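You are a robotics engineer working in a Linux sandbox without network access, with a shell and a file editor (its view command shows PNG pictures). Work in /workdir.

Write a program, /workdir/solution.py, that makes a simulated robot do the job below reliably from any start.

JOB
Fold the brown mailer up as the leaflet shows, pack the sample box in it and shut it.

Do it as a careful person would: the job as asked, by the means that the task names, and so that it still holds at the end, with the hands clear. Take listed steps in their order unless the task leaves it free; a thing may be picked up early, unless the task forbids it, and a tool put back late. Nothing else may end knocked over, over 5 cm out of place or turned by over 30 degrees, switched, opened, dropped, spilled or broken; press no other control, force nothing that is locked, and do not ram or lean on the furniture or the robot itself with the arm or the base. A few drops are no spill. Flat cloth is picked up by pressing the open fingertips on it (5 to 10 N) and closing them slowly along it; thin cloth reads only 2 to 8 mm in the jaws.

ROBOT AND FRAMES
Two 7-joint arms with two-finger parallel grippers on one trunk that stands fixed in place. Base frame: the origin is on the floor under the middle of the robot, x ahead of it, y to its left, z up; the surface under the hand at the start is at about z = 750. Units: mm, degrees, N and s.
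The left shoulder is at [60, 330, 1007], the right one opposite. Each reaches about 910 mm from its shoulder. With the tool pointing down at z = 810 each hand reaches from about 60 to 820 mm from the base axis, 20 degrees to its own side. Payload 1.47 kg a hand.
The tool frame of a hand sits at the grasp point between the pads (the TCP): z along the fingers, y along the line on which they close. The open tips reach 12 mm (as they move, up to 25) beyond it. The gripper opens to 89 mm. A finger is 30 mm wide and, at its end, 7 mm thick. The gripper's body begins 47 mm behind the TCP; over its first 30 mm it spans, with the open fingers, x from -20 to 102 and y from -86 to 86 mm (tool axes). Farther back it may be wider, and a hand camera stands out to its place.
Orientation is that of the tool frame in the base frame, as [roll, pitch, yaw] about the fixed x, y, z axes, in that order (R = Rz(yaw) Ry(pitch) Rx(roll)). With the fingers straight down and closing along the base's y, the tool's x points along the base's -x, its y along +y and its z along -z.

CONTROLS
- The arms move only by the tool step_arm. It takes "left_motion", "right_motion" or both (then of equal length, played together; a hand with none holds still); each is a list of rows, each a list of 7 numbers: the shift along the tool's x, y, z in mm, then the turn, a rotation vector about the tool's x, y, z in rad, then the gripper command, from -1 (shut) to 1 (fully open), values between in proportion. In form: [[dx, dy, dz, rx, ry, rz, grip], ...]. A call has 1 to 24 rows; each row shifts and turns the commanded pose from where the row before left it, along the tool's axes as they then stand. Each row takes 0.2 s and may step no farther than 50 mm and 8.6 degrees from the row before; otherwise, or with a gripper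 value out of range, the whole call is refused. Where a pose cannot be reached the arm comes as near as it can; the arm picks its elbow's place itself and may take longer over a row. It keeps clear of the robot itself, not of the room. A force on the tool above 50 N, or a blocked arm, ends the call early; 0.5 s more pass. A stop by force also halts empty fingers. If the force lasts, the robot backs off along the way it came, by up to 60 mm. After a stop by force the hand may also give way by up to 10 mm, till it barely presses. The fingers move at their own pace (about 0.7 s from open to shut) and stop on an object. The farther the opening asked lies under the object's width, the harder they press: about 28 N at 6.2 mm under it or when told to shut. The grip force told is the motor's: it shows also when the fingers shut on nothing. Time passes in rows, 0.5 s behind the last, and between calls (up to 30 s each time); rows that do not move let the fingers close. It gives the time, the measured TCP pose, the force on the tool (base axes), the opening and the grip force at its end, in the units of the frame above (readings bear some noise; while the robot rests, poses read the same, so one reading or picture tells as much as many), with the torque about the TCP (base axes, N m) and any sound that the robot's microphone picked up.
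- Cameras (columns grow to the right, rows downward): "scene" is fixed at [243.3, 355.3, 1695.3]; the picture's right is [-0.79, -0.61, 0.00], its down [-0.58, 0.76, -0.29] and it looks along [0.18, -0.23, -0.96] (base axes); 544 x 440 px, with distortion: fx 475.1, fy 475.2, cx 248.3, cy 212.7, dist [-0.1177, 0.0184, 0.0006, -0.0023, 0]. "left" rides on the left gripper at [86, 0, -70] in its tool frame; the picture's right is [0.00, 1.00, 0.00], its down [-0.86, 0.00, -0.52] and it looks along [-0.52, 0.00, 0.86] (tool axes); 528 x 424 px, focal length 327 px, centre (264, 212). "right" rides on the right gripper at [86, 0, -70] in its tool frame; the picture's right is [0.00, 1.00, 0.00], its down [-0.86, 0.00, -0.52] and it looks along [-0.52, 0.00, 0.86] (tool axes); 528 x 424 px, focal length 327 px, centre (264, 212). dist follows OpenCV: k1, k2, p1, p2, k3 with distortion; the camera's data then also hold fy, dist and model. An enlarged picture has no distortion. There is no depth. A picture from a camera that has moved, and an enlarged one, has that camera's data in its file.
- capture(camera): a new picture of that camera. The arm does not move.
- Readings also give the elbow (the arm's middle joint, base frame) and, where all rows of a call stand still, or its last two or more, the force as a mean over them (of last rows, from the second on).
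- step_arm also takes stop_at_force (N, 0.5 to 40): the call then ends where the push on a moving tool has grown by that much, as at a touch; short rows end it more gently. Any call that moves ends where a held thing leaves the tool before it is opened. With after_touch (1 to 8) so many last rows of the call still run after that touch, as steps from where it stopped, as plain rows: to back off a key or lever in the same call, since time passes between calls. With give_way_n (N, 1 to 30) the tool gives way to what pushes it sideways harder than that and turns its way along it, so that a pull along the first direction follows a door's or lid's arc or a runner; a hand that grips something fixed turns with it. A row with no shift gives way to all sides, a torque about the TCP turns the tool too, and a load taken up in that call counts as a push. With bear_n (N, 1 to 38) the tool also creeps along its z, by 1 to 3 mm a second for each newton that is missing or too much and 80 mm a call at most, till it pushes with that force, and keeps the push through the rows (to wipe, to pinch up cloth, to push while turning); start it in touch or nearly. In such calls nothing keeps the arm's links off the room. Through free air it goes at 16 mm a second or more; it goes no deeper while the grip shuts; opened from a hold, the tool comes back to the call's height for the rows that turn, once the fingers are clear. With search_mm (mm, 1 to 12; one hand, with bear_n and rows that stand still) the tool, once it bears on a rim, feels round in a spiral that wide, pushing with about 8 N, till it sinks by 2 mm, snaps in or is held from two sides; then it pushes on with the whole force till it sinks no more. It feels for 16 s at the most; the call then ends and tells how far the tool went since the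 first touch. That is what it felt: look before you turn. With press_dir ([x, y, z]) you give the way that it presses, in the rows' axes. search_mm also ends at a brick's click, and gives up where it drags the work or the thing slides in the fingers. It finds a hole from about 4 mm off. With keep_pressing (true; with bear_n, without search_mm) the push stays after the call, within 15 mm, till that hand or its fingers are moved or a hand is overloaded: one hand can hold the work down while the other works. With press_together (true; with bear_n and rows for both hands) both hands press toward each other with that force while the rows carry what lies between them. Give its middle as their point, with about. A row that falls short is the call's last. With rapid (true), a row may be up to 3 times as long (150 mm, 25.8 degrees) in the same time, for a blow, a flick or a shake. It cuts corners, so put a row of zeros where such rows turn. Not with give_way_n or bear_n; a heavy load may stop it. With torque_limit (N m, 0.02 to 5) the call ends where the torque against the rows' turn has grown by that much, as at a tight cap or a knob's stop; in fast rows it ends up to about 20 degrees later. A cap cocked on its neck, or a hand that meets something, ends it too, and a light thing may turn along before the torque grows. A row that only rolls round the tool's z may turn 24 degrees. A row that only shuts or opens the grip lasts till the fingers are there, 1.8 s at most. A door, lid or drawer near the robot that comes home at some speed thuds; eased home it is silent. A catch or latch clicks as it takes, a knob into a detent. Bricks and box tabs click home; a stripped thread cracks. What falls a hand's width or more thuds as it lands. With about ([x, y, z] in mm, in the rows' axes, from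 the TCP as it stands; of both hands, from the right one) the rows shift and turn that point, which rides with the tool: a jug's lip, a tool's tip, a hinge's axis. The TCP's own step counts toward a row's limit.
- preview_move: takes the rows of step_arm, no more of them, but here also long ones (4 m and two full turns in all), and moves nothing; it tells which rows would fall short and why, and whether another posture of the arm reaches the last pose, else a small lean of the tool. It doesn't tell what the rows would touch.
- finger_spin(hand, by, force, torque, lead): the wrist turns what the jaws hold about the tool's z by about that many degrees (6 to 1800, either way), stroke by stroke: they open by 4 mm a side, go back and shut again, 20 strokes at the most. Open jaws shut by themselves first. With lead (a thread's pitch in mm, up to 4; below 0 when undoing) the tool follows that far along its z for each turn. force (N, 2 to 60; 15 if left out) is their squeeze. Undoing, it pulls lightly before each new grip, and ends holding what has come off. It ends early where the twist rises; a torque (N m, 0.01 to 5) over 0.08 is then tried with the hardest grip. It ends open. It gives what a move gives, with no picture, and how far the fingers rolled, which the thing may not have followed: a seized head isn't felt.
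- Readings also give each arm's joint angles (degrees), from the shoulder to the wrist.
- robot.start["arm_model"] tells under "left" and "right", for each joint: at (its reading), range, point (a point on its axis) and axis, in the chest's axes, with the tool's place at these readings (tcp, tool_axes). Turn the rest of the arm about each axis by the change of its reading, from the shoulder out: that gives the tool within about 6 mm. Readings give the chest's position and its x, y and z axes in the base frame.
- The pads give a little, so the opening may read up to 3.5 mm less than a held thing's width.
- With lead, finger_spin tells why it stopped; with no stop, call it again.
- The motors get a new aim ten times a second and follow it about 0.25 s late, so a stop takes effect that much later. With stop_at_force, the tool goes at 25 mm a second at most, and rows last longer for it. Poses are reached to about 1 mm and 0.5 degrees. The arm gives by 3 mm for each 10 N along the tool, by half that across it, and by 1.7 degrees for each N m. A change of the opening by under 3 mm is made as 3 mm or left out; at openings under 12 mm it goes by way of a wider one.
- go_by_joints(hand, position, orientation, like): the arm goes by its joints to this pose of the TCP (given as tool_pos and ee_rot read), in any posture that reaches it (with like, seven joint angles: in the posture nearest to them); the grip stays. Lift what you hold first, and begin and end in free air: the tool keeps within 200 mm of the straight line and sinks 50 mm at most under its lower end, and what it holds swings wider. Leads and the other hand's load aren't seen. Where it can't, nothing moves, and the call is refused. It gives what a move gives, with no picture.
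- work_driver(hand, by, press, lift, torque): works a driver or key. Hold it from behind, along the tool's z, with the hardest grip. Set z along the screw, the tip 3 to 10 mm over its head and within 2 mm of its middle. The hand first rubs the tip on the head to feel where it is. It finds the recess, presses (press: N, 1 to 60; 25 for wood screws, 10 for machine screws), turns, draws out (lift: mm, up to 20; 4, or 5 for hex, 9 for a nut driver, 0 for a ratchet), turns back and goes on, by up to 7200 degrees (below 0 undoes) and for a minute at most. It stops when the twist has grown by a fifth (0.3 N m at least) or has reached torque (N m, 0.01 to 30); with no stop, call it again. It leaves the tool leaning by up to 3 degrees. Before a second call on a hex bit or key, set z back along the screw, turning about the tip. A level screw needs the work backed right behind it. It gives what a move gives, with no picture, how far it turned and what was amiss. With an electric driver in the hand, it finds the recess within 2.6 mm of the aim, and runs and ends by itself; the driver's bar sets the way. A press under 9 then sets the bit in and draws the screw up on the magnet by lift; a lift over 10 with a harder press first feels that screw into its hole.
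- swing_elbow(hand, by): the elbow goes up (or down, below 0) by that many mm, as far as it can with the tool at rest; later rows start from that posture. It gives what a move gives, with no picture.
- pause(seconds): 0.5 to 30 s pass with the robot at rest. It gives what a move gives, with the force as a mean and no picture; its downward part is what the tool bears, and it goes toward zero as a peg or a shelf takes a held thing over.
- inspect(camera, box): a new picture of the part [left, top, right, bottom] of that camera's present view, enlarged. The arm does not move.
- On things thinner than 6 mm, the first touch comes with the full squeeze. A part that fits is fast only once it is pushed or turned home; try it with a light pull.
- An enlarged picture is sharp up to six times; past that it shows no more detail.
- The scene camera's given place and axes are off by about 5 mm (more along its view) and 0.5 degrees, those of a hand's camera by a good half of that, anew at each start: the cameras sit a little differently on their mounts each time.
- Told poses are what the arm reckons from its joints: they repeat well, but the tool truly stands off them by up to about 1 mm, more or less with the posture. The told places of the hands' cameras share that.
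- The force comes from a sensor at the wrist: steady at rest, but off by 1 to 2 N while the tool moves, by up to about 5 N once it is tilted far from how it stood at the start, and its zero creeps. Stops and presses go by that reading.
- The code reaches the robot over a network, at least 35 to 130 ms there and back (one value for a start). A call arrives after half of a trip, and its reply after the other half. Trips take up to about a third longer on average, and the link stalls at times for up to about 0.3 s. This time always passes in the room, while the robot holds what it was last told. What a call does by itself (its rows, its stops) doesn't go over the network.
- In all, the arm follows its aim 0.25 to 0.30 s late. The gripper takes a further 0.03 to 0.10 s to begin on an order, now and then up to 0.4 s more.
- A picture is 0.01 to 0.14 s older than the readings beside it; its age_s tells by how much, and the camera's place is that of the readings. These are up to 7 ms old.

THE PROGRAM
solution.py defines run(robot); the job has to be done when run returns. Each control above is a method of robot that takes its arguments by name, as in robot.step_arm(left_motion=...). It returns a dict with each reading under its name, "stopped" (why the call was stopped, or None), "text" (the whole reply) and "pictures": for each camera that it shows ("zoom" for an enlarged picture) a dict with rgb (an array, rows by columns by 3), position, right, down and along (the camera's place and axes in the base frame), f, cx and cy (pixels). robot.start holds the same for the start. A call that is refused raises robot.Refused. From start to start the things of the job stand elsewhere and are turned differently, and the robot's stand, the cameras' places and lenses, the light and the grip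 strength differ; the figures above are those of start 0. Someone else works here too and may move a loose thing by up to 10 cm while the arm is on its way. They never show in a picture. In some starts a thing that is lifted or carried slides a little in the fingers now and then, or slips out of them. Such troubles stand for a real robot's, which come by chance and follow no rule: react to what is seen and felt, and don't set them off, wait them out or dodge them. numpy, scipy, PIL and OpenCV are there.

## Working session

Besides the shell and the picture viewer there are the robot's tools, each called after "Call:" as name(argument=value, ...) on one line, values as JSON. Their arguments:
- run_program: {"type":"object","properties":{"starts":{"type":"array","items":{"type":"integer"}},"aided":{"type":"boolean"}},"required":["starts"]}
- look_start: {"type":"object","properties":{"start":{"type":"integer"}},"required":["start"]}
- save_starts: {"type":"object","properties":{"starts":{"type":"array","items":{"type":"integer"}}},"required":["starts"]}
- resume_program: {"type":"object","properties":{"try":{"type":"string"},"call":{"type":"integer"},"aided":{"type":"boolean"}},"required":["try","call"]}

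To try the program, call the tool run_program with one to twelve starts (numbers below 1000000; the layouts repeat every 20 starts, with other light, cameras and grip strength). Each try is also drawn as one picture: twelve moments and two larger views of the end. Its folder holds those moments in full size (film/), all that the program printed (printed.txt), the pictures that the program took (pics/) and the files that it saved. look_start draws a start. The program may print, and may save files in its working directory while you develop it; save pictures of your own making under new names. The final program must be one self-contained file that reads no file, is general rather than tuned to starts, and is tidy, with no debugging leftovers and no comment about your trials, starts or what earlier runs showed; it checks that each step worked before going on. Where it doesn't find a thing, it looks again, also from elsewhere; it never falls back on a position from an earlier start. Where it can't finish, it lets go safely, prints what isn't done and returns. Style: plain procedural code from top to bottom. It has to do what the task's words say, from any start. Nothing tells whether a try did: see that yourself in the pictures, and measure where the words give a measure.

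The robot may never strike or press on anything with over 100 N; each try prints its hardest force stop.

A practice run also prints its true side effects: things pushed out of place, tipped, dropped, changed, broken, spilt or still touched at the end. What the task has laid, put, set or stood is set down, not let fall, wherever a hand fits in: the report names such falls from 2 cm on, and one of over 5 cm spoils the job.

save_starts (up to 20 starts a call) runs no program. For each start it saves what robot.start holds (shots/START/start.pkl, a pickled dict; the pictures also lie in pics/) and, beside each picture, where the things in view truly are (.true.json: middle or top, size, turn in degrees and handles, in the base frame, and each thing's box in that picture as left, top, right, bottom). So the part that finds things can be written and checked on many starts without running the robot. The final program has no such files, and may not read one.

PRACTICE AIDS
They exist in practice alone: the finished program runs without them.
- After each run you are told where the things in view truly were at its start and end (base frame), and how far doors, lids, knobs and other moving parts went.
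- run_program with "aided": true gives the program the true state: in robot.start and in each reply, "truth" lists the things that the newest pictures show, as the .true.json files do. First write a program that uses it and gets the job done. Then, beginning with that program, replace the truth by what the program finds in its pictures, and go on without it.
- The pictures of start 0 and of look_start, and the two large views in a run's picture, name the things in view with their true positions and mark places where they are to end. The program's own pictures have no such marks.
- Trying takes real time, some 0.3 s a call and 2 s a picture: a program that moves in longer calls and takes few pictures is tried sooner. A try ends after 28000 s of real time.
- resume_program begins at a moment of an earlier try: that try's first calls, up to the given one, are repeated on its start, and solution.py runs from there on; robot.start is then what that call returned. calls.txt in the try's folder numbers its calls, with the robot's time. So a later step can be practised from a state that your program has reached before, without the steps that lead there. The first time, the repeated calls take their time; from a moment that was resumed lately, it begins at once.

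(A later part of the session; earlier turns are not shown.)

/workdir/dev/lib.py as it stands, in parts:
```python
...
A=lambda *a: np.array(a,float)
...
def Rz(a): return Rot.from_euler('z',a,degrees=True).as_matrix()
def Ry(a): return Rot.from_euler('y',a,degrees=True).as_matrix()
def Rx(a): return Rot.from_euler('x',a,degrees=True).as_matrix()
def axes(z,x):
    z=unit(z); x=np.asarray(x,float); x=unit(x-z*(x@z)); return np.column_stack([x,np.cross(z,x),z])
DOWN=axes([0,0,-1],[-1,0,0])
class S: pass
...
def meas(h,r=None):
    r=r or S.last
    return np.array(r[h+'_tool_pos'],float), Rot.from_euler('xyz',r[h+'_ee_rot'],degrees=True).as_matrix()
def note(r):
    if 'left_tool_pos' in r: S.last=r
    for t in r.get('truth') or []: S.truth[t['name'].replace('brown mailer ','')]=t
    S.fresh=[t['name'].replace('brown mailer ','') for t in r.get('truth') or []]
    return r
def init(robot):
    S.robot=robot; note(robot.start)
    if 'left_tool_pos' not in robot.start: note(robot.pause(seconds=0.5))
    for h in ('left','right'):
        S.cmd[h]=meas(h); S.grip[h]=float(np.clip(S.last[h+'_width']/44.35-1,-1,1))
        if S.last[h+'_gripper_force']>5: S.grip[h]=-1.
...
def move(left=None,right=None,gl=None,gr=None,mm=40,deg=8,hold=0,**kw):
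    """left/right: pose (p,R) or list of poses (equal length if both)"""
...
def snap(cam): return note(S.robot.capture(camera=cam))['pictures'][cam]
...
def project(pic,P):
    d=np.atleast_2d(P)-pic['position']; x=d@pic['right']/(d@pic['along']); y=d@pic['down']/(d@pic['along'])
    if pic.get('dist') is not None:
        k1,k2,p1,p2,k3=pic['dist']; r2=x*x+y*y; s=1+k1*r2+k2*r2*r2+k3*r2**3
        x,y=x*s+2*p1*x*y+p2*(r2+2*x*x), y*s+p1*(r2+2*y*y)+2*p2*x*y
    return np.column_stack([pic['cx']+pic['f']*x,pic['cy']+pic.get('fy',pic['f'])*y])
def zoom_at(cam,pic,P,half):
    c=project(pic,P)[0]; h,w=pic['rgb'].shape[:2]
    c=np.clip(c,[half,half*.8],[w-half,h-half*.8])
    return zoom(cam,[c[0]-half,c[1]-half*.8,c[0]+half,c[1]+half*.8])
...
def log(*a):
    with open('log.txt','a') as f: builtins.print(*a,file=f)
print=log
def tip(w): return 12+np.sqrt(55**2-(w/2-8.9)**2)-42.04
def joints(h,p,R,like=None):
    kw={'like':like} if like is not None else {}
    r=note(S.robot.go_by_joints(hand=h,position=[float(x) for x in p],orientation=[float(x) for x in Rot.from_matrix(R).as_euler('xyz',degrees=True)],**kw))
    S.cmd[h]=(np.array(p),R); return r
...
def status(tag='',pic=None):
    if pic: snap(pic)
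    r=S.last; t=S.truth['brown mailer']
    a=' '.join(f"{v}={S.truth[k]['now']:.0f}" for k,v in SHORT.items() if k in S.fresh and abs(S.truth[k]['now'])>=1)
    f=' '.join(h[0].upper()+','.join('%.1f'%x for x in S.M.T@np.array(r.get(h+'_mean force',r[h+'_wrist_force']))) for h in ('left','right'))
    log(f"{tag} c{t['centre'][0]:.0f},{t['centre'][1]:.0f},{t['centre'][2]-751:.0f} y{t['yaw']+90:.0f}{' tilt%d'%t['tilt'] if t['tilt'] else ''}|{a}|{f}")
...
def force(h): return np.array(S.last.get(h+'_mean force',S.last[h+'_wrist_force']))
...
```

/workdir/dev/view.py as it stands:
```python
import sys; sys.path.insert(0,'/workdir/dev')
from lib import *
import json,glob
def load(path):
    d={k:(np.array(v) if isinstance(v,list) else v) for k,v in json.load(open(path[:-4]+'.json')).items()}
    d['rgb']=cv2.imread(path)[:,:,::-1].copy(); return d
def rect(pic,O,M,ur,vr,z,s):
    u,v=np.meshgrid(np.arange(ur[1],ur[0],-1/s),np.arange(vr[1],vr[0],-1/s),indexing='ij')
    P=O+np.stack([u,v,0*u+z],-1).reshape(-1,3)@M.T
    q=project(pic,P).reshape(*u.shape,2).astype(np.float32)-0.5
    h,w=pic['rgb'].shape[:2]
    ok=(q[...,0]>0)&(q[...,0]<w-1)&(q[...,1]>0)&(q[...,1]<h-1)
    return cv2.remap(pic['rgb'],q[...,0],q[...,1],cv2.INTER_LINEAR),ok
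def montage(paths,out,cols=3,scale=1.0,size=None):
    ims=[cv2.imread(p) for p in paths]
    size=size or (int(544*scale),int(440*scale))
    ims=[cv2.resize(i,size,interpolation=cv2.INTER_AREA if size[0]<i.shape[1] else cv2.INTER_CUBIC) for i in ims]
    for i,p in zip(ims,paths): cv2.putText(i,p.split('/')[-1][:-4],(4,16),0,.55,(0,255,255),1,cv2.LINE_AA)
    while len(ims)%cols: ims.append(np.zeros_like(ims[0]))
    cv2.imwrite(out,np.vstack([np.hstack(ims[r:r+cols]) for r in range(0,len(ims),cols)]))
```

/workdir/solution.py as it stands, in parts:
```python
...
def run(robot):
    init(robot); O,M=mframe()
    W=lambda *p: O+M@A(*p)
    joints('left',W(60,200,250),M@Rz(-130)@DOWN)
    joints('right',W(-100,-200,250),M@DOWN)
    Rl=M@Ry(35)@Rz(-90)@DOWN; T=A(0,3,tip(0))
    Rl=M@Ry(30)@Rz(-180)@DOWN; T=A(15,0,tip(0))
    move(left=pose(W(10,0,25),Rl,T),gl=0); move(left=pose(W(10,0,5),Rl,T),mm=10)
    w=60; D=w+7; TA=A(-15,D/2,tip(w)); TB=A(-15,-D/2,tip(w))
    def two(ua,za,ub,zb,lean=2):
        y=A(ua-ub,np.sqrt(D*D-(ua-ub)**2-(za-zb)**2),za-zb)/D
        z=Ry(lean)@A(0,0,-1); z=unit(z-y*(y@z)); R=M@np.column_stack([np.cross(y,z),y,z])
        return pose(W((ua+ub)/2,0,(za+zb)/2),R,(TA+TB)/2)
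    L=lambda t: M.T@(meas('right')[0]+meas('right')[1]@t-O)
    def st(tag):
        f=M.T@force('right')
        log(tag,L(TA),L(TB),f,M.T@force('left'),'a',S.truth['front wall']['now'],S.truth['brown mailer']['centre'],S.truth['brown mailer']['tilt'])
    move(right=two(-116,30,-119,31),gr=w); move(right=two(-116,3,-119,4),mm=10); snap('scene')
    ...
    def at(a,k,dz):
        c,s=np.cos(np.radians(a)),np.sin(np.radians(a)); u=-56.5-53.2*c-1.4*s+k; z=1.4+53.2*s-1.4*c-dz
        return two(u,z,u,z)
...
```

Call:
run_program(starts=[9], aided=true)

```text
start 9: the program crashed; ended at 42 s after 25 calls; force stops 0; side effects: pk mailer is still touched; pk mailer front is still touched; picture: runs/021_start9/film.png
truly, at the start (base frame, mm): brown mailer middle [459.0, 78.0, 751.0], turned -111.0 degrees; sample box middle [510.0, -204.0, 763.0], turned 107.0 degrees; brown mailer inside top [463.0, 77.0, 753.0], turned -111.0 degrees; brown mailer right inner wall middle [394.0, -94.0, 751.0], turned to 0.0 degrees (shut 90.0, open 0.0); brown mailer right wall top middle [404.0, -67.0, 751.0], turned to 0.0 degrees (shut 90.0, open 0.0); brown mailer right back ear middle [493.0, -63.0, 751.0], turned to 0.0 degrees (shut 90.0, open 0.0); brown mailer right outer wall middle [415.0, -39.0, 751.0], turned to -0.0 degrees (shut 90.0, open 0.0); brown mailer right lid wing middle [576.0, -80.0, 751.0], turned to 0.0 degrees (shut 90.0, open 0.0); brown mailer right front ear middle [340.0, -5.0, 751.0], turned to -0.0 degrees (shut 90.0, open 0.0); brown mailer front wall middle [381.0, 107.0, 751.0], turned to 0.0 degrees (shut 90.0, open 0.0); brown mailer left front ear middle [425.0, 219.0, 751.0], turned to -0.0 degrees (shut 90.0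, open 0.0); brown mailer back wall middle [537.0, 49.0, 751.0], turned to -0.0 degrees (shut 90.0, open 0.0); brown mailer left outer wall middle [503.0, 195.0, 751.0], turned to -0.0 degrees (shut 90.0, open 0.0); brown mailer left wall top middle [513.0, 223.0, 751.0], turned to 0.0 degrees (shut 90.0, open 0.0); brown mailer lid middle [613.0, 20.0, 751.0], turned to -0.0 degrees (shut 90.0, open 0.0); brown mailer left inner wall middle [524.0, 250.0, 751.0], turned to 0.0 degrees (shut 90.0, open 0.0)
truly, at the end (base frame, mm): brown mailer middle [459.0, 78.0, 751.0], turned -111.0 degrees; sample box middle [510.0, -204.0, 763.0], turned 107.0 degrees; brown mailer inside top [463.0, 76.0, 753.0], turned -111.0 degrees; brown mailer front wall middle [389.0, 104.0, 770.0], turned to 44.6 degrees (shut 90.0, open 0.0); brown mailer back wall middle [537.0, 49.0, 751.0], turned to 0.0 degrees (shut 90.0, open 0.0); brown mailer left outer wall middle [503.0, 195.0, 751.0], turned to 0.0 degrees (shut 90.0, open 0.0); brown mailer right outer wall middle [415.0, -39.0, 751.0], turned to 0.0 degrees (shut 90.0, open 0.0); brown mailer left front ear middle [432.0, 216.0, 769.0], turned to 0.0 degrees (shut 90.0, open 0.0); brown mailer right front ear middle [347.0, -8.0, 769.0], turned to 0.0 degrees (shut 90.0, open 0.0); brown mailer left back ear middle [578.0, 161.0, 752.0], turned to 0.0 degrees (shut 90.0, open 0.0); brown mailer right back ear middle [493.0, -63.0, 751.0], turned to 0.0 degrees (shut 90.0, open 0.0); brown mailer left wall top middle [514.0, 223.0, 752.0], turned to -0.0 degrees (shut 90.0, open 0.0); brown mailer right wall top middle [405.0, -67.0, 752.0], turned to -0.0 degrees (shut 90.0, open 0.0); brown mailer lid middle [613.0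, 20.0, 752.0], turned to -0.0 degrees (shut 90.0, open 0.0); brown mailer left inner wall middle [524.0, 250.0, 752.0], turned to -0.0 degrees (shut 90.0, open 0.0); brown mailer right inner wall middle [394.0, -95.0, 752.0], turned to -0.0 degrees (shut 90.0, open 0.0)
truly, parts that move: brown mailer right inner wall turns from 90 (shut) to 0 (open) degrees: 0 at the start, 0 to 0 on the way, -0 at the end; brown mailer right wall top turns from 90 (shut) to 0 (open) degrees: 0 at the start, 0 to 0 on the way, -0 at the end; brown mailer right back ear turns from 90 (shut) to 0 (open) degrees: 0 at the start, 0 to 0 on the way, 0 at the end; brown mailer right outer wall turns from 90 (shut) to 0 (open) degrees: -0 at the start, -0 to -0 on the way, 0 at the end; brown mailer right lid wing turns from 90 (shut) to 0 (open) degrees: 0 at the start, 0 to 0 on the way, 0 at the end; brown mailer right front ear turns from 90 (shut) to 0 (open) degrees: -0 at the start, -0 to -0 on the way, 0 at the end; brown mailer front wall turns from 90 (shut) to 0 (open) degrees: 0 at the start, 0 to 44.6 on the way, 44.6 at the end; brown mailer left front ear turns from 90 (shut) to 0 (open) degrees: -0 at the start, -0 to -0 on the way, 0 at the end
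Traceback (most recent call last):
  File "solution.py", line 36, in run
    move(right=[at(a,2,8) if a<=90 else two(*(2*[-56.5-44*np.cos(np.radians(a)),44*np.sin(np.radians(a))])) for a in range(cur,top+1,5)],mm=20,hold=2); st(f'top{top}')
    ~~~~^^^^^^^^^^^^^^^^^^^^^^^^^^^^^^^^^^^^^^^^^^^^^^^^^^^^^^^^^^^^^^^^^^^^^^^^^^^^^^^^^^^^^^^^^^^^^^^^^^^^^^^^^^^^^^^^^^^^^^^^^^^^^^^^^^^^^^^^^^^^^^
  File "/workdir/dev/lib.py", line 66, in move
    if S.strict: raise RuntimeError('short')
                 ^^^^^^^^^^^^^^^^^^^^^^^^^^^
RuntimeError: short
```

```bash
cd /workdir; dev/l
```

```text
runs/021_start9
    ~~~~^^^^^^^^^^^^^^^^^^^^^^^^^^^^^^^^^^^^^^^^^^^^^^^^^^^^^^^^^^^^^^^^^^^^^^^^^^^^^^^^^^^^^^^^^^^^^^^^^^^^^^^^^^^^^^^^^^^^^^^^^^^^^^^^^^^^^^^^^^^^^^
  File "/workdir/dev/lib.py", line 66, in move
    if S.strict: raise RuntimeError('short')
                 ^^^^^^^^^^^^^^^^^^^^^^^^^^^
RuntimeError: short
touch [-116.1   33.6    0.6] [-119.1  -33.3    1.5] [ 0.3 -1.   1.3] [ 0.2 -0.3 -0.1] a 0.0 [459.0, 78.0, 751.0] 0
push [-110.1   34.8    0.4] [-112.3  -32.2    1.2] [-6.6 -0.7  2.7] [-0.7  0.5 21.8] a 0.0 [459.0, 78.0, 751.0] 0
A up [-109.5   33.7    7.4] [-112.2  -32.9    0.8] [-5.9  2.4 -0.5] [-0.7  0.5 21.9] a 7.0 [459.0, 78.0, 751.0] 0
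B in [-112.1   33.5    7.5] [-109.6  -33.2    0.9] [-7.2  0.2  1.9] [-0.5  0.5 21.8] a 6.6 [459.0, 78.0, 751.0] 0
A down [-111.6   33.7    0.6] [-109.4  -33.3    0.5] [-7.3 -0.4  1.2] [-0.4  0.5 21.8] a 6.2 [459.0, 78.0, 751.0] 0
A in [-110.1   33.8    0.8] [-109.6  -33.2    0.7] [-7.5 -1.7  2.3] [-0.4  0.5 21.7] a 6.0 [459.0, 78.0, 751.0] 0
15 [-109.5   33.6    3.8] [-109.   -33.3    3.7] [-7.8  0.7 -2.2] [-0.4  0.4 21.8] a 9.2 [459.0, 78.0, 751.0] 0
25 [-107.3   33.4   12.8] [-106.8  -33.6   12.7] [-8.2  1.  -2.6] [-0.3  0.4 21.7] a 19.2 [459.0, 78.0, 751.0] 0
35 [-103.3   33.6   22.2] [-102.9  -33.4   22.1] [-8.3  0.4 -1.1] [-0.1  0.4 21.6] a 30.3 [459.0, 78.0, 751.0] 0
45 [-98.   33.8  30.2] [-97.5 -33.2  30.1] [-7.  -0.5  0.1] [-0.1  0.4 21.6] a 40.9 [459.0, 78.0, 751.0] 0
   ! right hand out of reach, approached as far as the arm can: row 3 (row 3: the arm would meet the other arm; short by 4.0 mm and 0.0 degrees)
```

```bash
cd /workdir
ls runs/021_start9/film runs/021_start9/pics; python -c "
import cv2; print(cv2.imread('runs/021_start9/film.png').shape)"
```

```text
runs/021_start9/film:
00_0s.png
01_6s.png
02_12s.png
03_12s.png
04_13s.png
05_18s.png
06_24s.png
07_30s.png
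08_36s.png
09_36s.png
10_42s.png
11_42s.png

runs/021_start9/pics:
000_left.json
000_left.png
000_right.json
000_right.png
000_scene.json
000_scene.png
009_scene.json
009_scene.png
(1000, 1280, 3)
```

View /workdir/runs/021_start9/film.png

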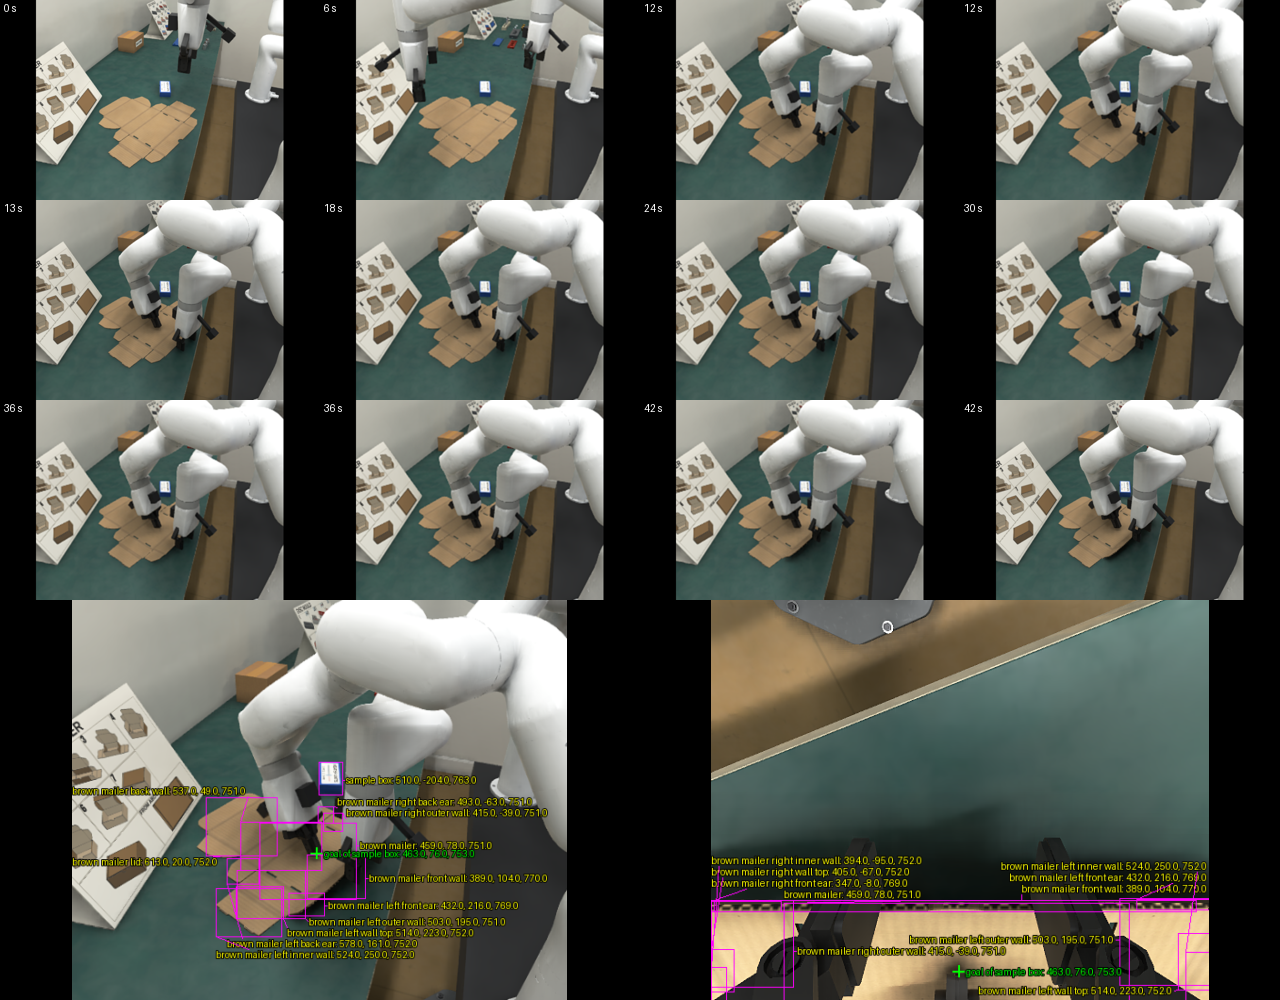

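```bash
cd /workdir; python - <<'E'
s=open('solution.py').read()
s=s.replace("Rl=M@Ry(30)@Rz(-180)@DOWN; T=A(15,0,tip(0))","Rl=M@Ry(15)@Rx(-35)@Rz(-90)@DOWN; T=A(15,0,tip(0))")
s=s.replace("W(10,0,25)","W(15,40,25)").replace("W(10,0,5)","W(15,40,6)")
s=s.replace("W((ua+ub)/2,0,(za+zb)/2)","W((ua+ub)/2,-50,(za+zb)/2)")
s=s.replace("log(tag,L(TA),L(TB),f,M.T@force('left'),'a',S.truth['front wall']['now'],S.truth['brown mailer']['centre'],S.truth['brown mailer']['tilt'])","p=L((TA+TB)/2); log(tag,p,f,'a',S.truth['front wall']['now'],'tau %.0f'%(-f[0]*(p[2]-1.4)-f[2]*(p[0]+56.5)*-1))")
open('solution.py','w').write(s)
E
```

```text
(no output)
```

Call:
run_program(starts=[9], aided=true)

```text
start 9: the program ran to its end; ended at 284 s after 94 calls; force stops 0; side effects: pk mailer is still touched; picture: runs/022_start9/film.png
truly, at the start (base frame, mm): brown mailer middle [459.0, 78.0, 751.0], turned -111.0 degrees; sample box middle [510.0, -204.0, 763.0], turned 107.0 degrees; brown mailer inside top [463.0, 77.0, 753.0], turned -111.0 degrees; brown mailer right inner wall middle [394.0, -94.0, 751.0], turned to 0.0 degrees (shut 90.0, open 0.0); brown mailer right wall top middle [404.0, -67.0, 751.0], turned to 0.0 degrees (shut 90.0, open 0.0); brown mailer right back ear middle [493.0, -63.0, 751.0], turned to 0.0 degrees (shut 90.0, open 0.0); brown mailer right outer wall middle [415.0, -39.0, 751.0], turned to -0.0 degrees (shut 90.0, open 0.0); brown mailer right lid wing middle [576.0, -80.0, 751.0], turned to 0.0 degrees (shut 90.0, open 0.0); brown mailer right front ear middle [340.0, -5.0, 751.0], turned to -0.0 degrees (shut 90.0, open 0.0); brown mailer front wall middle [381.0, 107.0, 751.0], turned to 0.0 degrees (shut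 90.0, open 0.0); brown mailer left front ear middle [425.0, 219.0, 751.0], turned to -0.0 degrees (shut 90.0, open 0.0); brown mailer back wall middle [537.0, 49.0, 751.0], turned to -0.0 degrees (shut 90.0, open 0.0); brown mailer left outer wall middle [503.0, 195.0, 751.0], turned to -0.0 degrees (shut 90.0, open 0.0); brown mailer left wall top middle [513.0, 223.0, 751.0], turned to 0.0 degrees (shut 90.0, open 0.0); brown mailer lid middle [613.0, 20.0, 751.0], turned to -0.0 degrees (shut 90.0, open 0.0); brown mailer left inner wall middle [524.0, 250.0, 751.0], turned to 0.0 degrees (shut 90.0, open 0.0)
truly, at the end (base frame, mm): brown mailer middle [460.0, 77.0, 751.0], turned -110.0 degrees; sample box middle [510.0, -204.0, 763.0], turned 107.0 degrees; brown mailer inside top [464.0, 76.0, 753.0], turned -110.0 degrees; brown mailer front wall middle [400.0, 98.0, 777.0], turned to 72.3 degrees (shut 90.0, open 0.0); brown mailer back wall middle [539.0, 49.0, 752.0], turned to 0.0 degrees (shut 90.0, open 0.0); brown mailer right front ear middle [360.0, -14.0, 775.0], turned to -0.3 degrees (shut 90.0, open 0.0); brown mailer left outer wall middle [502.0, 195.0, 752.0], turned to 0.0 degrees (shut 90.0, open 0.0); brown mailer left back ear middle [577.0, 162.0, 752.0], turned to 0.0 degrees (shut 90.0, open 0.0); brown mailer left front ear middle [440.0, 211.0, 775.0], turned to -0.3 degrees (shut 90.0, open 0.0); brown mailer left wall top middle [512.0, 223.0, 752.0], turned to -0.0 degrees (shut 90.0, open 0.0); brown mailer right outer wall middle [418.0, -41.0, 752.0], turned to 0.0 degrees (shut 90.0, open 0.0); brown mailer left inner wall middle [522.0, 250.0, 752.0], turned to -0.0 degrees (shut 90.0, open 0.0); brown mailer lid middle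 [615.0, 22.0, 752.0], turned to -0.1 degrees (shut 90.0, open 0.0); brown mailer right wall top middle [408.0, -69.0, 752.0], turned to -0.0 degrees (shut 90.0, open 0.0); brown mailer left lid wing middle [652.0, 121.0, 752.0], turned to -0.0 degrees (shut 90.0, open 0.0); brown mailer right back ear middle [497.0, -63.0, 752.0], turned to 0.0 degrees (shut 90.0, open 0.0)
truly, parts that move: brown mailer right inner wall turns from 90 (shut) to 0 (open) degrees: 0 at the start, 0 to 0 on the way, -0 at the end; brown mailer right wall top turns from 90 (shut) to 0 (open) degrees: 0 at the start, 0 to 0 on the way, -0 at the end; brown mailer right back ear turns from 90 (shut) to 0 (open) degrees: 0 at the start, 0 to 0 on the way, 0 at the end; brown mailer right outer wall turns from 90 (shut) to 0 (open) degrees: -0 at the start, -0 to 0.1 on the way, 0 at the end; brown mailer right lid wing turns from 90 (shut) to 0 (open) degrees: 0 at the start, 0 to 0 on the way, 0 at the end; brown mailer right front ear turns from 90 (shut) to 0 (open) degrees: -0 at the start, -0.3 to -0 on the way, -0.3 at the end; brown mailer front wall turns from 90 (shut) to 0 (open) degrees: 0 at the start, 0 to 134.3 on the way, 72.3 at the end; brown mailer left front ear turns from 90 (shut) to 0 (open) degrees: -0 at the start, -0.3 to -0 on the way, -0.3 at the end
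```

```bash
cd /workdir; dev/l | tail -62
```

```text
top90 [-58.2 -49.2  47.1] [-3.3  0.   2.3] a 87.9 tau 147
held [-58.1 -49.2  47. ] [-3.   0.1  2.1] a 88.0 tau 135
 b85 [-62.1 -49.4  46.8] [-1.9  1.2  0.9] a 83.9 tau 82
 b80 [-66.4 -49.7  45.3] [-1.9  0.6  1.5] a 78.8 tau 68
 b75 [-70.7 -50.6  44.2] [-1.1  0.9  0. ] a 74.1 tau 48
 b70 [-75.2 -49.9  42.1] [-0.9  0.3  0.1] a 69.1 tau 34
 b65 [-79.1 -50.4  40.7] [-0.3 -0.3 -0.1] a 64.5 tau 15
 b60 [-83.  -50.3  38.4] [-0.4 -0.1  0.6] a 59.4 tau -3
 b55 [-87.2 -50.   35.4] [ 0.1 -0.  -0.1] a 54.2 tau -2
 b50 [-90.7 -50.   32.8] [ 0.4  0.2 -0. ] a 50.7 tau -11
 b45 [-94.  -49.8  29.8] [0.5 0.1 0.2] a 50.7 tau -21
 b40 [-96.6 -49.7  26.8] [0.4 0.2 0.2] a 50.7 tau -17
wait [-96.5 -49.8  26.8] [0.4 0.2 0.2] a 50.7 tau -19
top105 [-46.9 -48.9  43.3] [-3.4 -0.   2.3] a 102.2 tau 164
 b100 [-49.9 -49.3  43.8] [-2.4  0.8  1.2] a 98.3 tau 110
 b95 [-54.  -49.5  43.8] [-1.8  0.9  1.4] a 93.0 tau 80
 b90 [-56.8 -50.9  45.1] [-1.3  0.2 -1.2] a 89.6 tau 58
 b85 [-61.7 -50.2  45.8] [-1.1 -0.3 -0.3] a 84.3 tau 50
 b80 [-66.6 -49.9  44.8] [-0.9 -0.7  0.4] a 78.9 tau 33
 b75 [-70.6 -50.2  43.9] [-0.7 -0.2 -0.1] a 74.5 tau 30
 b70 [-75.3 -49.9  42.3] [-0.6 -0.2  0.4] a 68.9 tau 15
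 b65 [-79.1 -50.3  40.5] [-0.   0.2  0.1] a 64.6 tau -2
 b60 [-83.7 -49.9  37.9] [0.1 0.1 0.1] a 59.1 tau -5
 b55 [-86.8 -49.7  36.1] [0.4 0.3 0.3] a 55.2 tau -22
 b50 [-90.4 -50.4  33. ] [0.2 0.2 0.1] a 55.1 tau -11
 b45 [-93.4 -50.7  30.2] [0.5 0.3 0.2] a 55.1 tau -19
wait [-93.4 -50.7  30.2] [0.5 0.2 0.2] a 55.1 tau -21
top120 [-35.4 -49.4  39.2] [-2.7 -0.2  3.3] a 119.0 tau 170
 b115 [-38.5 -49.5  40.7] [-1.8  0.9  2.7] a 114.5 tau 120
 b110 [-42.3 -49.6  42.3] [-1.4  0.3  2.6] a 108.7 tau 93
 b105 [-46.2 -49.8  42.9] [-1.3  0.6  2.5] a 103.3 tau 79
 b100 [-49.7 -49.8  43.6] [-1.2  0.6  2.2] a 98.5 tau 67
 b95 [-53.9 -50.   42.9] [-1.2  0.4  0.8] a 93.3 tau 50
 b90 [-57.1 -50.4  45.7] [-0.7 -0.3 -0.9] a 89.2 tau 33
 b85 [-61.1 -50.2  46. ] [-0.5 -0.  -0.4] a 84.9 tau 23
 b80 [-65.8 -50.1  45.2] [-0.4 -0.2  0.1] a 79.8 tau 19
 b75 [-70.5 -49.9  44.2] [-0.2 -0.3 -0. ] a 74.6 tau 9
 b70 [-74.7 -50.3  42.4] [-0.1  0.2  0.2] a 69.8 tau -1
 b65 [-79.3 -50.3  40.3] [0.3 0.  0.2] a 64.4 tau -15
 b60 [-82.6 -50.3  38.6] [0.2 0.2 0. ] a 63.2 tau -10
 b55 [-87.1 -50.   35.5] [0.5 0.1 0.1] a 63.2 tau -20
wait [-87.1 -49.9  35.6] [0.4 0.1 0.1] a 63.2 tau -18
top135 [-26.9 -49.3  32.5] [-2.8  0.   3.4] a 134.3 tau 188
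 b130 [-29.2 -49.8  34.6] [-1.6  1.   2.3] a 129.9 tau 116
 b125 [-32.1 -49.7  36.5] [-1.6  1.6  2.3] a 125.1 tau 113
 b120 [-35.2 -49.8  38.4] [-1.1  0.5  2.4] a 120.0 tau 92
 b115 [-38.9 -49.9  39.8] [-1.3 -0.5  1.8] a 114.5 tau 81
 b110 [-42.6 -50.1  41.3] [-1.4 -0.2  1.1] a 109.2 tau 71
 b105 [-46.  -50.3  42.2] [-1.4 -0.1 -0.1] a 104.1 tau 55
 b100 [-49.8 -50.2  42.7] [-0.9 -0.3  0.2] a 98.9 tau 39
 b95 [-53.7 -50.3  43.1] [-0.7  0.1  0.1] a 93.7 tau 28
 b90 [-56.9 -50.2  46.1] [-0.3 -0.2 -0.5] a 89.7 tau 16
 b85 [-61.7 -50.   46.4] [-0.1  0.2 -0.3] a 84.5 tau 7
 b80 [-66.1 -49.8  45.2] [-0.   0.  -0.1] a 79.4 tau 1
 b75 [-70.  -50.4  44.4] [0.4 0.3 0. ] a 75.1 tau -16
 b70 [-74.6 -50.2  42.6] [0.3 0.4 0. ] a 72.4 tau -13
 b65 [-78.8 -50.   40.7] [ 0.3  0.4 -0.1] a 72.4 tau -8
wait [-78.8 -49.9  40.8] [ 0.3  0.4 -0. ] a 72.4 tau -10
wait [-78.8 -49.9  40.8] [0.3 0.4 0.1] a 72.3 tau -11
wait [-78.8 -49.9  40.8] [0.2 0.3 0.1] a 72.3 tau -11
wait [-78.8 -49.9  40.8] [0.2 0.2 0.1] a 72.3 tau -11
x c460,77,0 y-20|F=72|L1.0,-0.0,20.2 R0.2,0.2,0.1
```

```bash
cd /workdir
python - <<'E'
s=open('solution.py').read()
i=s.index("    cur=45")
s=s[:i]+'''    def at2(a):
        c,s=np.cos(np.radians(a)),np.sin(np.radians(a)); u=-56.5-44*c-1.4*s; z=1.4+44*s-1.4*c
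        return two(u,z,u,z)
    move(right=[at(a,2,8) for a in range(50,91,10)],mm=20)
    cur=90
    for top,wait in ((150,0),(150,30),(160,0),(170,0),(178,0),(178,30),(178,30)):
        move(right=[at2(a) for a in range(cur,top,10)]+[at2(top)],mm=20,hold=2); st(f'top{top}')
        if wait: note(robot.pause(seconds=wait)); st('held')
        move(right=[at2(a) for a in range(top,89,-10)]+[at(a,2,8) for a in (80,70,60)],hold=2,mm=20);  st(f' b'); cur=90
        move(right=[at(a,2,8) for a in (70,80)])
    move(right=at(60,2,8))
    for i in range(3): note(robot.pause(seconds=30)); st('wait')
    status('x','scene')
'''
open('solution.py','w').write(s)
E
```

```text
(no output)
```

Call:
run_program(starts=[9], aided=true)

```text
start 9: the program ran to its end; ended at 266 s after 52 calls; force stops 0; side effects: pk mailer is still touched; picture: runs/023_start9/film.png
truly, at the start (base frame, mm): brown mailer middle [459.0, 78.0, 751.0], turned -111.0 degrees; sample box middle [510.0, -204.0, 763.0], turned 107.0 degrees; brown mailer inside top [463.0, 77.0, 753.0], turned -111.0 degrees; brown mailer right inner wall middle [394.0, -94.0, 751.0], turned to 0.0 degrees (shut 90.0, open 0.0); brown mailer right wall top middle [404.0, -67.0, 751.0], turned to 0.0 degrees (shut 90.0, open 0.0); brown mailer right back ear middle [493.0, -63.0, 751.0], turned to 0.0 degrees (shut 90.0, open 0.0); brown mailer right outer wall middle [415.0, -39.0, 751.0], turned to -0.0 degrees (shut 90.0, open 0.0); brown mailer right lid wing middle [576.0, -80.0, 751.0], turned to 0.0 degrees (shut 90.0, open 0.0); brown mailer right front ear middle [340.0, -5.0, 751.0], turned to -0.0 degrees (shut 90.0, open 0.0); brown mailer front wall middle [381.0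, 107.0, 751.0], turned to 0.0 degrees (shut 90.0, open 0.0); brown mailer left front ear middle [425.0, 219.0, 751.0], turned to -0.0 degrees (shut 90.0, open 0.0); brown mailer back wall middle [537.0, 49.0, 751.0], turned to -0.0 degrees (shut 90.0, open 0.0); brown mailer left outer wall middle [503.0, 195.0, 751.0], turned to -0.0 degrees (shut 90.0, open 0.0); brown mailer left wall top middle [513.0, 223.0, 751.0], turned to 0.0 degrees (shut 90.0, open 0.0); brown mailer lid middle [613.0, 20.0, 751.0], turned to -0.0 degrees (shut 90.0, open 0.0); brown mailer left inner wall middle [524.0, 250.0, 751.0], turned to 0.0 degrees (shut 90.0, open 0.0)
truly, at the end (base frame, mm): brown mailer middle [466.0, 74.0, 751.0], turned -108.0 degrees; sample box middle [510.0, -204.0, 763.0], turned 107.0 degrees; brown mailer inside top [470.0, 73.0, 753.0], turned -108.0 degrees; brown mailer front wall middle [415.0, 91.0, 778.0], turned to 95.9 degrees (shut 90.0, open 0.0); brown mailer right front ear middle [363.0, -10.0, 778.0], turned to -44.4 degrees (shut 90.0, open 0.0); brown mailer back wall middle [545.0, 48.0, 751.0], turned to 0.0 degrees (shut 90.0, open 0.0); brown mailer left outer wall middle [506.0, 193.0, 751.0], turned to 0.0 degrees (shut 90.0, open 0.0); brown mailer left back ear middle [581.0, 162.0, 752.0], turned to 0.0 degrees (shut 90.0, open 0.0); brown mailer left front ear middle [434.0, 203.0, 778.0], turned to -44.4 degrees (shut 90.0, open 0.0); brown mailer left wall top middle [515.0, 221.0, 752.0], turned to -0.0 degrees (shut 90.0, open 0.0); brown mailer right outer wall middle [427.0, -45.0, 752.0], turned to 0.0 degrees (shut 90.0, open 0.0); brown mailer left inner wall middle [524.0, 249.0, 751.0], turned to 0.0 degrees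 (shut 90.0, open 0.0); brown mailer lid middle [622.0, 22.0, 751.0], turned to -0.0 degrees (shut 90.0, open 0.0); brown mailer right wall top middle [418.0, -73.0, 752.0], turned to -0.0 degrees (shut 90.0, open 0.0); brown mailer left lid wing middle [657.0, 123.0, 751.0], turned to 0.0 degrees (shut 90.0, open 0.0); brown mailer right back ear middle [506.0, -65.0, 752.0], turned to 0.0 degrees (shut 90.0, open 0.0)
truly, parts that move: brown mailer right inner wall turns from 90 (shut) to 0 (open) degrees: 0 at the start, 0 to 0 on the way, -0 at the end; brown mailer right wall top turns from 90 (shut) to 0 (open) degrees: 0 at the start, 0 to 0 on the way, -0 at the end; brown mailer right back ear turns from 90 (shut) to 0 (open) degrees: 0 at the start, 0 to 0 on the way, 0 at the end; brown mailer right outer wall turns from 90 (shut) to 0 (open) degrees: -0 at the start, -0 to 0.1 on the way, 0 at the end; brown mailer right lid wing turns from 90 (shut) to 0 (open) degrees: 0 at the start, 0 to 0 on the way, 0 at the end; brown mailer right front ear turns from 90 (shut) to 0 (open) degrees: -0 at the start, -77.6 to -0 on the way, -44.4 at the end; brown mailer front wall turns from 90 (shut) to 0 (open) degrees: 0 at the start, 0 to 160.5 on the way, 95.9 at the end; brown mailer left front ear turns from 90 (shut) to 0 (open) degrees: -0 at the start, -77.6 to -0 on the way, -44.4 at the end
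```

```bash
cd /workdir; dev/l | tail -30
```

```text
25 [-105.3  -51.6   11.7] [-6.1 -0.3 -3.7] a 17.1 tau 242
35 [-101.5  -51.8   21. ] [-5.8 -1.4 -1.8] a 28.2 tau 196
45 [-96.9 -51.6  28.4] [-6.3 -1.7 -1. ] a 37.6 tau 212
top150 [-22.9 -47.7  28.7] [-6.7 -1.5  9.4] a 140.9 tau 499
   stopped: stopped in row 5 (right hand): the held thing left the tool; the commanded pose is now the measured one
 b [-36.5 -50.1  40.2] [-1.8  0.5  1.2] a 117.3 tau 94
top150 [-21.4 -47.   28.7] [-5.4  0.2  8.4] a 139.9 tau 442
held [-20.1 -47.3  27.8] [-4.5  0.4  7. ] a 141.2 tau 374
 b [-82.5 -49.3  37.9] [ 0.4  0.4 -0. ] a 84.1 tau -15
top160 [-18.4 -46.5  24.7] [-8.3 -2.3 15.9] a 145.4 tau 801
   stopped: stopped in row 5 (right hand): the held thing left the tool; the commanded pose is now the measured one
 b [-31.4 -49.9  37.2] [-1.1  0.3  0.8] a 122.2 tau 59
top170 [-15.3 -46.2  19.9] [-9.6 -3.9 23.1] a 152.1 tau 1128
   stopped: stopped in row 5 (right hand): the held thing left the tool; the commanded pose is now the measured one
 b [-23.5 -50.3  30.7] [-0.4  0.4  2. ] a 135.9 tau 77
top178 [-12.8 -46.4  14.7] [-4.5 -3.  19.9] a 160.5 tau 930
   stopped: stopped in row 5 (right hand): the held thing left the tool; the commanded pose is now the measured one
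 b [-23.8 -50.   30.1] [-0.3  0.7  2.1] a 134.9 tau 76
top178 [-12.7 -46.9  14.6] [-5.  -2.6 18.8] a 160.5 tau 888
held [-12.2 -46.8  14.5] [-4.6 -2.1 18.6] a 160.5 tau 886
   stopped: stopped in row 5 (right hand): the held thing left the tool; the commanded pose is now the measured one
 b [-22.4 -49.7  29.6] [-0.4  0.6  2.1] a 135.7 tau 84
top178 [-12.6 -46.6  14.3] [-4.8 -3.2 18.7] a 160.5 tau 881
held [-12.1 -46.5  14.3] [-4.5 -2.  18.4] a 160.5 tau 873
   stopped: stopped in row 5 (right hand): the held thing left the tool; the commanded pose is now the measured one
 b [-22.5 -50.3  28.8] [-0.7  1.   1.5] a 135.7 tau 70
wait [-82.1 -49.9  38.6] [0.3 0.2 0.2] a 95.9 tau -17
wait [-82.1 -49.9  38.6] [0.3 0.2 0.2] a 95.9 tau -17
wait [-82.1 -49.9  38.6] [0.3 0.1 0.2] a 95.9 tau -17
x c466,74,0 y-18|F=96 lFE=-44 rFE=-44|L0.2,-0.1,0.8 R0.3,0.1,0.2
```

```bash
cd /workdir
ls runs/003*/pics runs/004*/pics runs/002*/pics | grep png | tr '\n' ' '; cat runs/004*/solution.py | head -40; cat start0/pics/000_left.json; python - <<'E'
import pickle
d=pickle.load(open('/workdir/shots/0/start.pkl','rb'))
import json
print(json.dumps(d['arm_model']['left'])[:1500])
E
```

```text
000_left.png 000_right.png 000_scene.png 001_zoom.png 002_zoom.png 003_zoom.png 004_zoom.png 005_zoom.png 000_left.png 000_right.png 000_scene.png 002_left.png 003_zoom.png 004_zoom.png 005_zoom.png 006_zoom.png 007_zoom.png 008_zoom.png 009_zoom.png 010_zoom.png 011_zoom.png 015_scene.png 016_zoom.png 018_scene.png 019_zoom.png 021_scene.png 022_zoom.png 000_left.png 000_right.png 000_scene.png 005_left.png 006_zoom.png 008_left.png 009_zoom.png 011_left.png 012_zoom.png 015_left.png 016_zoom.png import sys; sys.path.insert(0,'/workdir/dev')
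from lib import *
def run(robot):
    init(robot)
    Rl=Rz(-90)@DOWN@Ry(31.04)
    cam=A(400,-40,1230)
    Rr=axes([0,1,0],[0,0,-1])
    move(left=(cam-Rl@A(86,0,-70),Rl),right=(A(400,-150,950),Rx(45)@Rz(-90)@DOWN if False else axes([0,1,-1],[0,-1,-1])))
    r=move(right=(A(400,0,900),Rr)); print(r['text'])
    for w in (0,30,89):
        r=move(gr=w,hold=4)
        s=snap('left'); zoom_at('left',s,A(400,-50,900),110)
        pickle.dump(meas('right'),open(f'pose{w}.pkl','wb'))
    r=move(right=(A(400,0,900),Rr@Rz(-90)),gr=0,hold=4); print(r['text'])
    s=snap('left'); zoom_at('left',s,A(400,-70,900),130)
    pickle.dump(meas('right'),open(f'poseb.pkl','wb'))
{"position": [319.9, 496.4, 1113.0], "right": [-0.0001, 1.0, 0.0005], "down": [0.8568, -0.0002, 0.5157], "along": [0.5157, 0.0004, -0.8568], "f": 326.6, "cx": 264.0, "cy": 212.0, "age_s": 0.041}{"at": [-77.86, -26.82, 42.61, 122.59, 18.15, 78.4, 137.77], "range": [[-175.0, 175.0], [-116.0, 118.0], [-175.0, 175.0], [-3.0, 181.0], [-175.0, 175.0], [-95.0, 178.0], [-175.0, 175.0]], "point": [[60.0, 330.0, 0.0], [60.0, 330.0, 0.0], [32.2, 200.8, 261.5], [74.2, 227.0, 278.9], [349.8, 444.6, 282.2], [349.8, 444.6, 282.2], [406.0, 495.8, 185.3]], "axis": [[0.0, 0.0, -1.0], [-0.9776, 0.2103, 0.0], [0.0949, 0.4411, -0.8925], [-0.5924, 0.7455, 0.3054], [-0.7252, -0.6586, 0.2009], [-0.6723, 0.7403, 0.0003], [0.0001, -0.0003, 1.0]], "slides": [false, false, false, false, false, false, false], "tcp": [406.0, 495.8, 35.5], "tool_axes": [[-1.0, -0.0002, 0.0001], [-0.0002, 1.0, 0.0003], [-0.0001, 0.0003, -1.0]]}
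```

```bash
cd /workdir; python - <<'E'
import sys; sys.path.insert(0,'dev')
from view import *
out=[]
for f,pk,plane in (('006_zoom','pose0','y'),('016_zoom','poseb','x')):
    pic=load(f'runs/004_start1/pics/{f}.png'); p,R=pickle.load(open(f'runs/004_start1/{pk}.pkl','rb'))
    s=3
    a,z=np.meshgrid(np.arange(-110,110,1/s),np.arange(-200,30,1/s))
    L=np.stack([a*(plane=='x'),a*(plane=='y'),z],-1).reshape(-1,3)
    q=project(pic,p+L@R.T).reshape(*a.shape,2).astype(np.float32)-.5
    im=cv2.remap(pic['rgb'],q[...,0],q[...,1],cv2.INTER_LINEAR)
    im=(255*(im/255.)**.55).astype(np.uint8)
    for t in range(-100,101,20):
        cv2.line(im,((t+110)*s,0),((t+110)*s,700),(255,255,0),1) ; cv2.putText(im,str(t),((t+110)*s+2,12),0,.4,(255,0,0),1)
    for t in range(-200,30,20):
        cv2.line(im,(0,(t+200)*s),(700,(t+200)*s),(255,255,0),1); cv2.putText(im,str(t),(0,(t+200)*s-2),0,.4,(255,0,0),1)
    out.append(im)
cv2.imwrite('pics/a.png',np.hstack(out)[:,:,::-1])
E
```

```text
(no output)
```

View /workdir/pics/a.png

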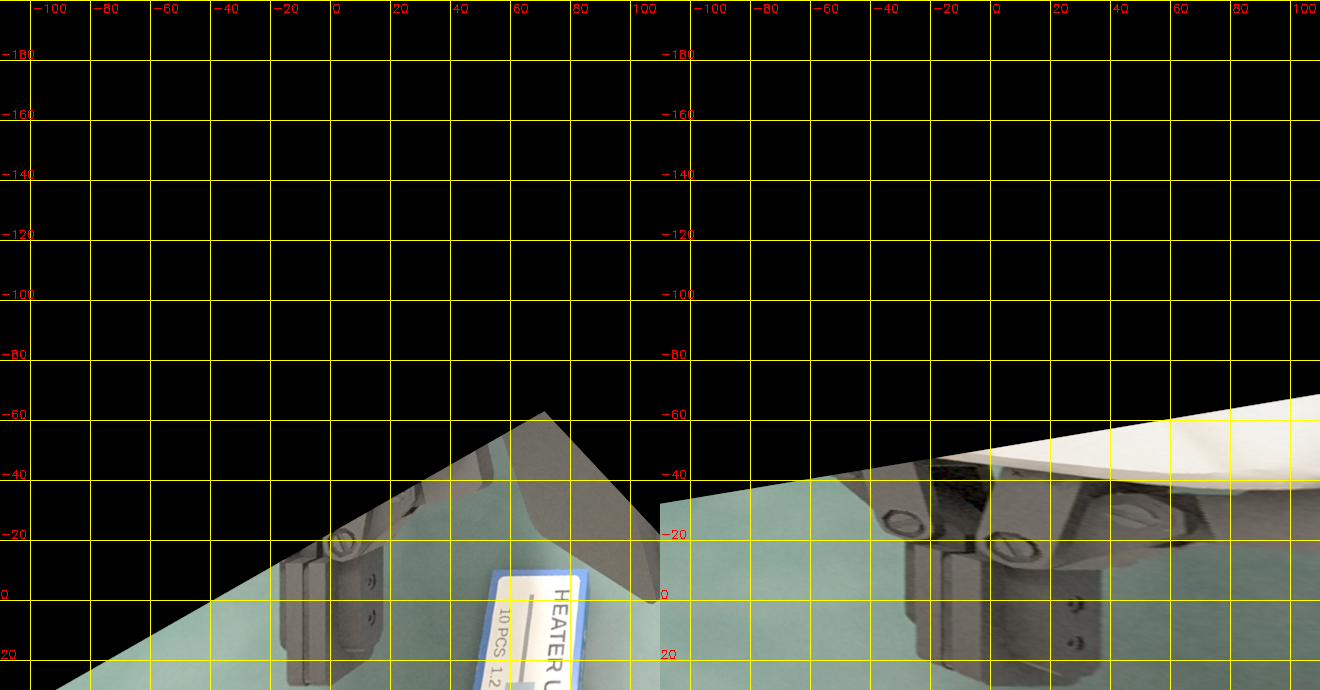

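```bash
cd /workdir; cat > solution.py <<'E'
import sys; sys.path.insert(0,'/workdir/dev')
from lib import *
def run(robot):
    init(robot)
    Rl=Rz(-180)@DOWN@Ry(31.04)
    cam=A(480,20,1330)
    joints('right',A(400,-250,1000),Rz(90)@DOWN)
    Rr=axes([0,1,0],[0,0,1])
    joints('right',A(480,100,900),Rr)
    joints('left',cam-Rl@A(86,0,-70),Rl)
    for k,(w,R) in enumerate(((0,Rr),(89,Rr),(0,Rr@Rz(90)))):
        r=move(right=(A(480,100,900),R),gr=w,hold=4)
        s=snap('left'); z=zoom_at('left',s,A(480,20,900),125)
        pickle.dump((meas('right'),z),open(f'pose{k}.pkl','wb'))
E
```

```text
(no output)
```

Call:
run_program(starts=[11], aided=true)

```text
start 11: the program ran to its end; ended at 20 s after 12 calls; force stops 0; side effects: none; picture: runs/024_start11/film.png
truly, at the start (base frame, mm): brown mailer middle [417.0, 338.0, 751.0], turned -115.0 degrees; sample box middle [350.0, -27.0, 763.0], turned 16.0 degrees; brown mailer inside top [420.0, 336.0, 753.0], turned -115.0 degrees; brown mailer right lid wing middle [522.0, 172.0, 751.0], turned to 0.0 degrees (shut 90.0, open 0.0); brown mailer right back ear middle [440.0, 195.0, 751.0], turned to 0.0 degrees (shut 90.0, open 0.0); brown mailer right inner wall middle [339.0, 171.0, 751.0], turned to 0.0 degrees (shut 90.0, open 0.0); brown mailer right wall top middle [351.0, 198.0, 751.0], turned to 0.0 degrees (shut 90.0, open 0.0); brown mailer left front ear middle [394.0, 481.0, 751.0], turned to -0.0 degrees (shut 90.0, open 0.0); brown mailer right outer wall middle [364.0, 225.0, 751.0], turned to -0.0 degrees (shut 90.0, open 0.0); brown mailer left wall top middle [483.0, 478.0, 751.0], turned to 0.0 degrees (shut 90.0, open 0.0); brown mailer left outer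 wall middle [470.0, 451.0, 751.0], turned to -0.0 degrees (shut 90.0, open 0.0); brown mailer left inner wall middle [495.0, 505.0, 751.0], turned to 0.0 degrees (shut 90.0, open 0.0); brown mailer front wall middle [342.0, 373.0, 751.0], turned to 0.0 degrees (shut 90.0, open 0.0); brown mailer lid middle [566.0, 268.0, 751.0], turned to -0.0 degrees (shut 90.0, open 0.0); brown mailer tuck flap middle [636.0, 235.0, 751.0], turned to -0.0 degrees (shut 90.0, open 0.0); brown mailer back wall middle [492.0, 303.0, 751.0], turned to -0.0 degrees (shut 90.0, open 0.0)
truly, at the end (base frame, mm): brown mailer middle [417.0, 338.0, 751.0], turned -115.0 degrees; sample box middle [350.0, -27.0, 763.0], turned 16.0 degrees; brown mailer inside top [420.0, 336.0, 753.0], turned -115.0 degrees; brown mailer right lid wing middle [522.0, 172.0, 751.0], turned to 0.0 degrees (shut 90.0, open 0.0); brown mailer right back ear middle [440.0, 195.0, 751.0], turned to 0.0 degrees (shut 90.0, open 0.0); brown mailer right inner wall middle [339.0, 171.0, 751.0], turned to 0.0 degrees (shut 90.0, open 0.0); brown mailer right wall top middle [351.0, 198.0, 751.0], turned to 0.0 degrees (shut 90.0, open 0.0); brown mailer right outer wall middle [364.0, 225.0, 751.0], turned to -0.0 degrees (shut 90.0, open 0.0); brown mailer lid middle [566.0, 268.0, 751.0], turned to -0.0 degrees (shut 90.0, open 0.0); brown mailer back wall middle [492.0, 303.0, 751.0], turned to -0.0 degrees (shut 90.0, open 0.0); brown mailer tuck flap middle [636.0, 235.0, 751.0], turned to -0.0 degrees (shut 90.0, open 0.0); brown mailer right front ear middle [292.0, 264.0, 751.0], turned to -0.0 degrees (shut 90.0, open 0.0); brown mailer left lid wing middle [612.0, 364.0, 751.0], turned to 0.0 degrees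 (shut 90.0, open 0.0); brown mailer front wall middle [342.0, 373.0, 751.0], turned to 0.0 degrees (shut 90.0, open 0.0); brown mailer left back ear middle [542.0, 412.0, 751.0], turned to 0.0 degrees (shut 90.0, open 0.0); brown mailer left outer wall middle [470.0, 451.0, 751.0], turned to -0.0 degrees (shut 90.0, open 0.0)
truly, parts that move: brown mailer right lid wing turns from 90 (shut) to 0 (open) degrees: 0 at the start, 0 to 0 on the way, 0 at the end; brown mailer right back ear turns from 90 (shut) to 0 (open) degrees: 0 at the start, 0 to 0 on the way, 0 at the end; brown mailer right inner wall turns from 90 (shut) to 0 (open) degrees: 0 at the start, 0 to 0 on the way, 0 at the end; brown mailer right wall top turns from 90 (shut) to 0 (open) degrees: 0 at the start, 0 to 0 on the way, 0 at the end; brown mailer left front ear turns from 90 (shut) to 0 (open) degrees: -0 at the start, -0 to -0 on the way, -0 at the end; brown mailer right outer wall turns from 90 (shut) to 0 (open) degrees: -0 at the start, -0 to -0 on the way, -0 at the end; brown mailer left wall top turns from 90 (shut) to 0 (open) degrees: 0 at the start, 0 to 0 on the way, 0 at the end; brown mailer left outer wall turns from 90 (shut) to 0 (open) degrees: -0 at the start, -0 to -0 on the way, -0 at the end
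```

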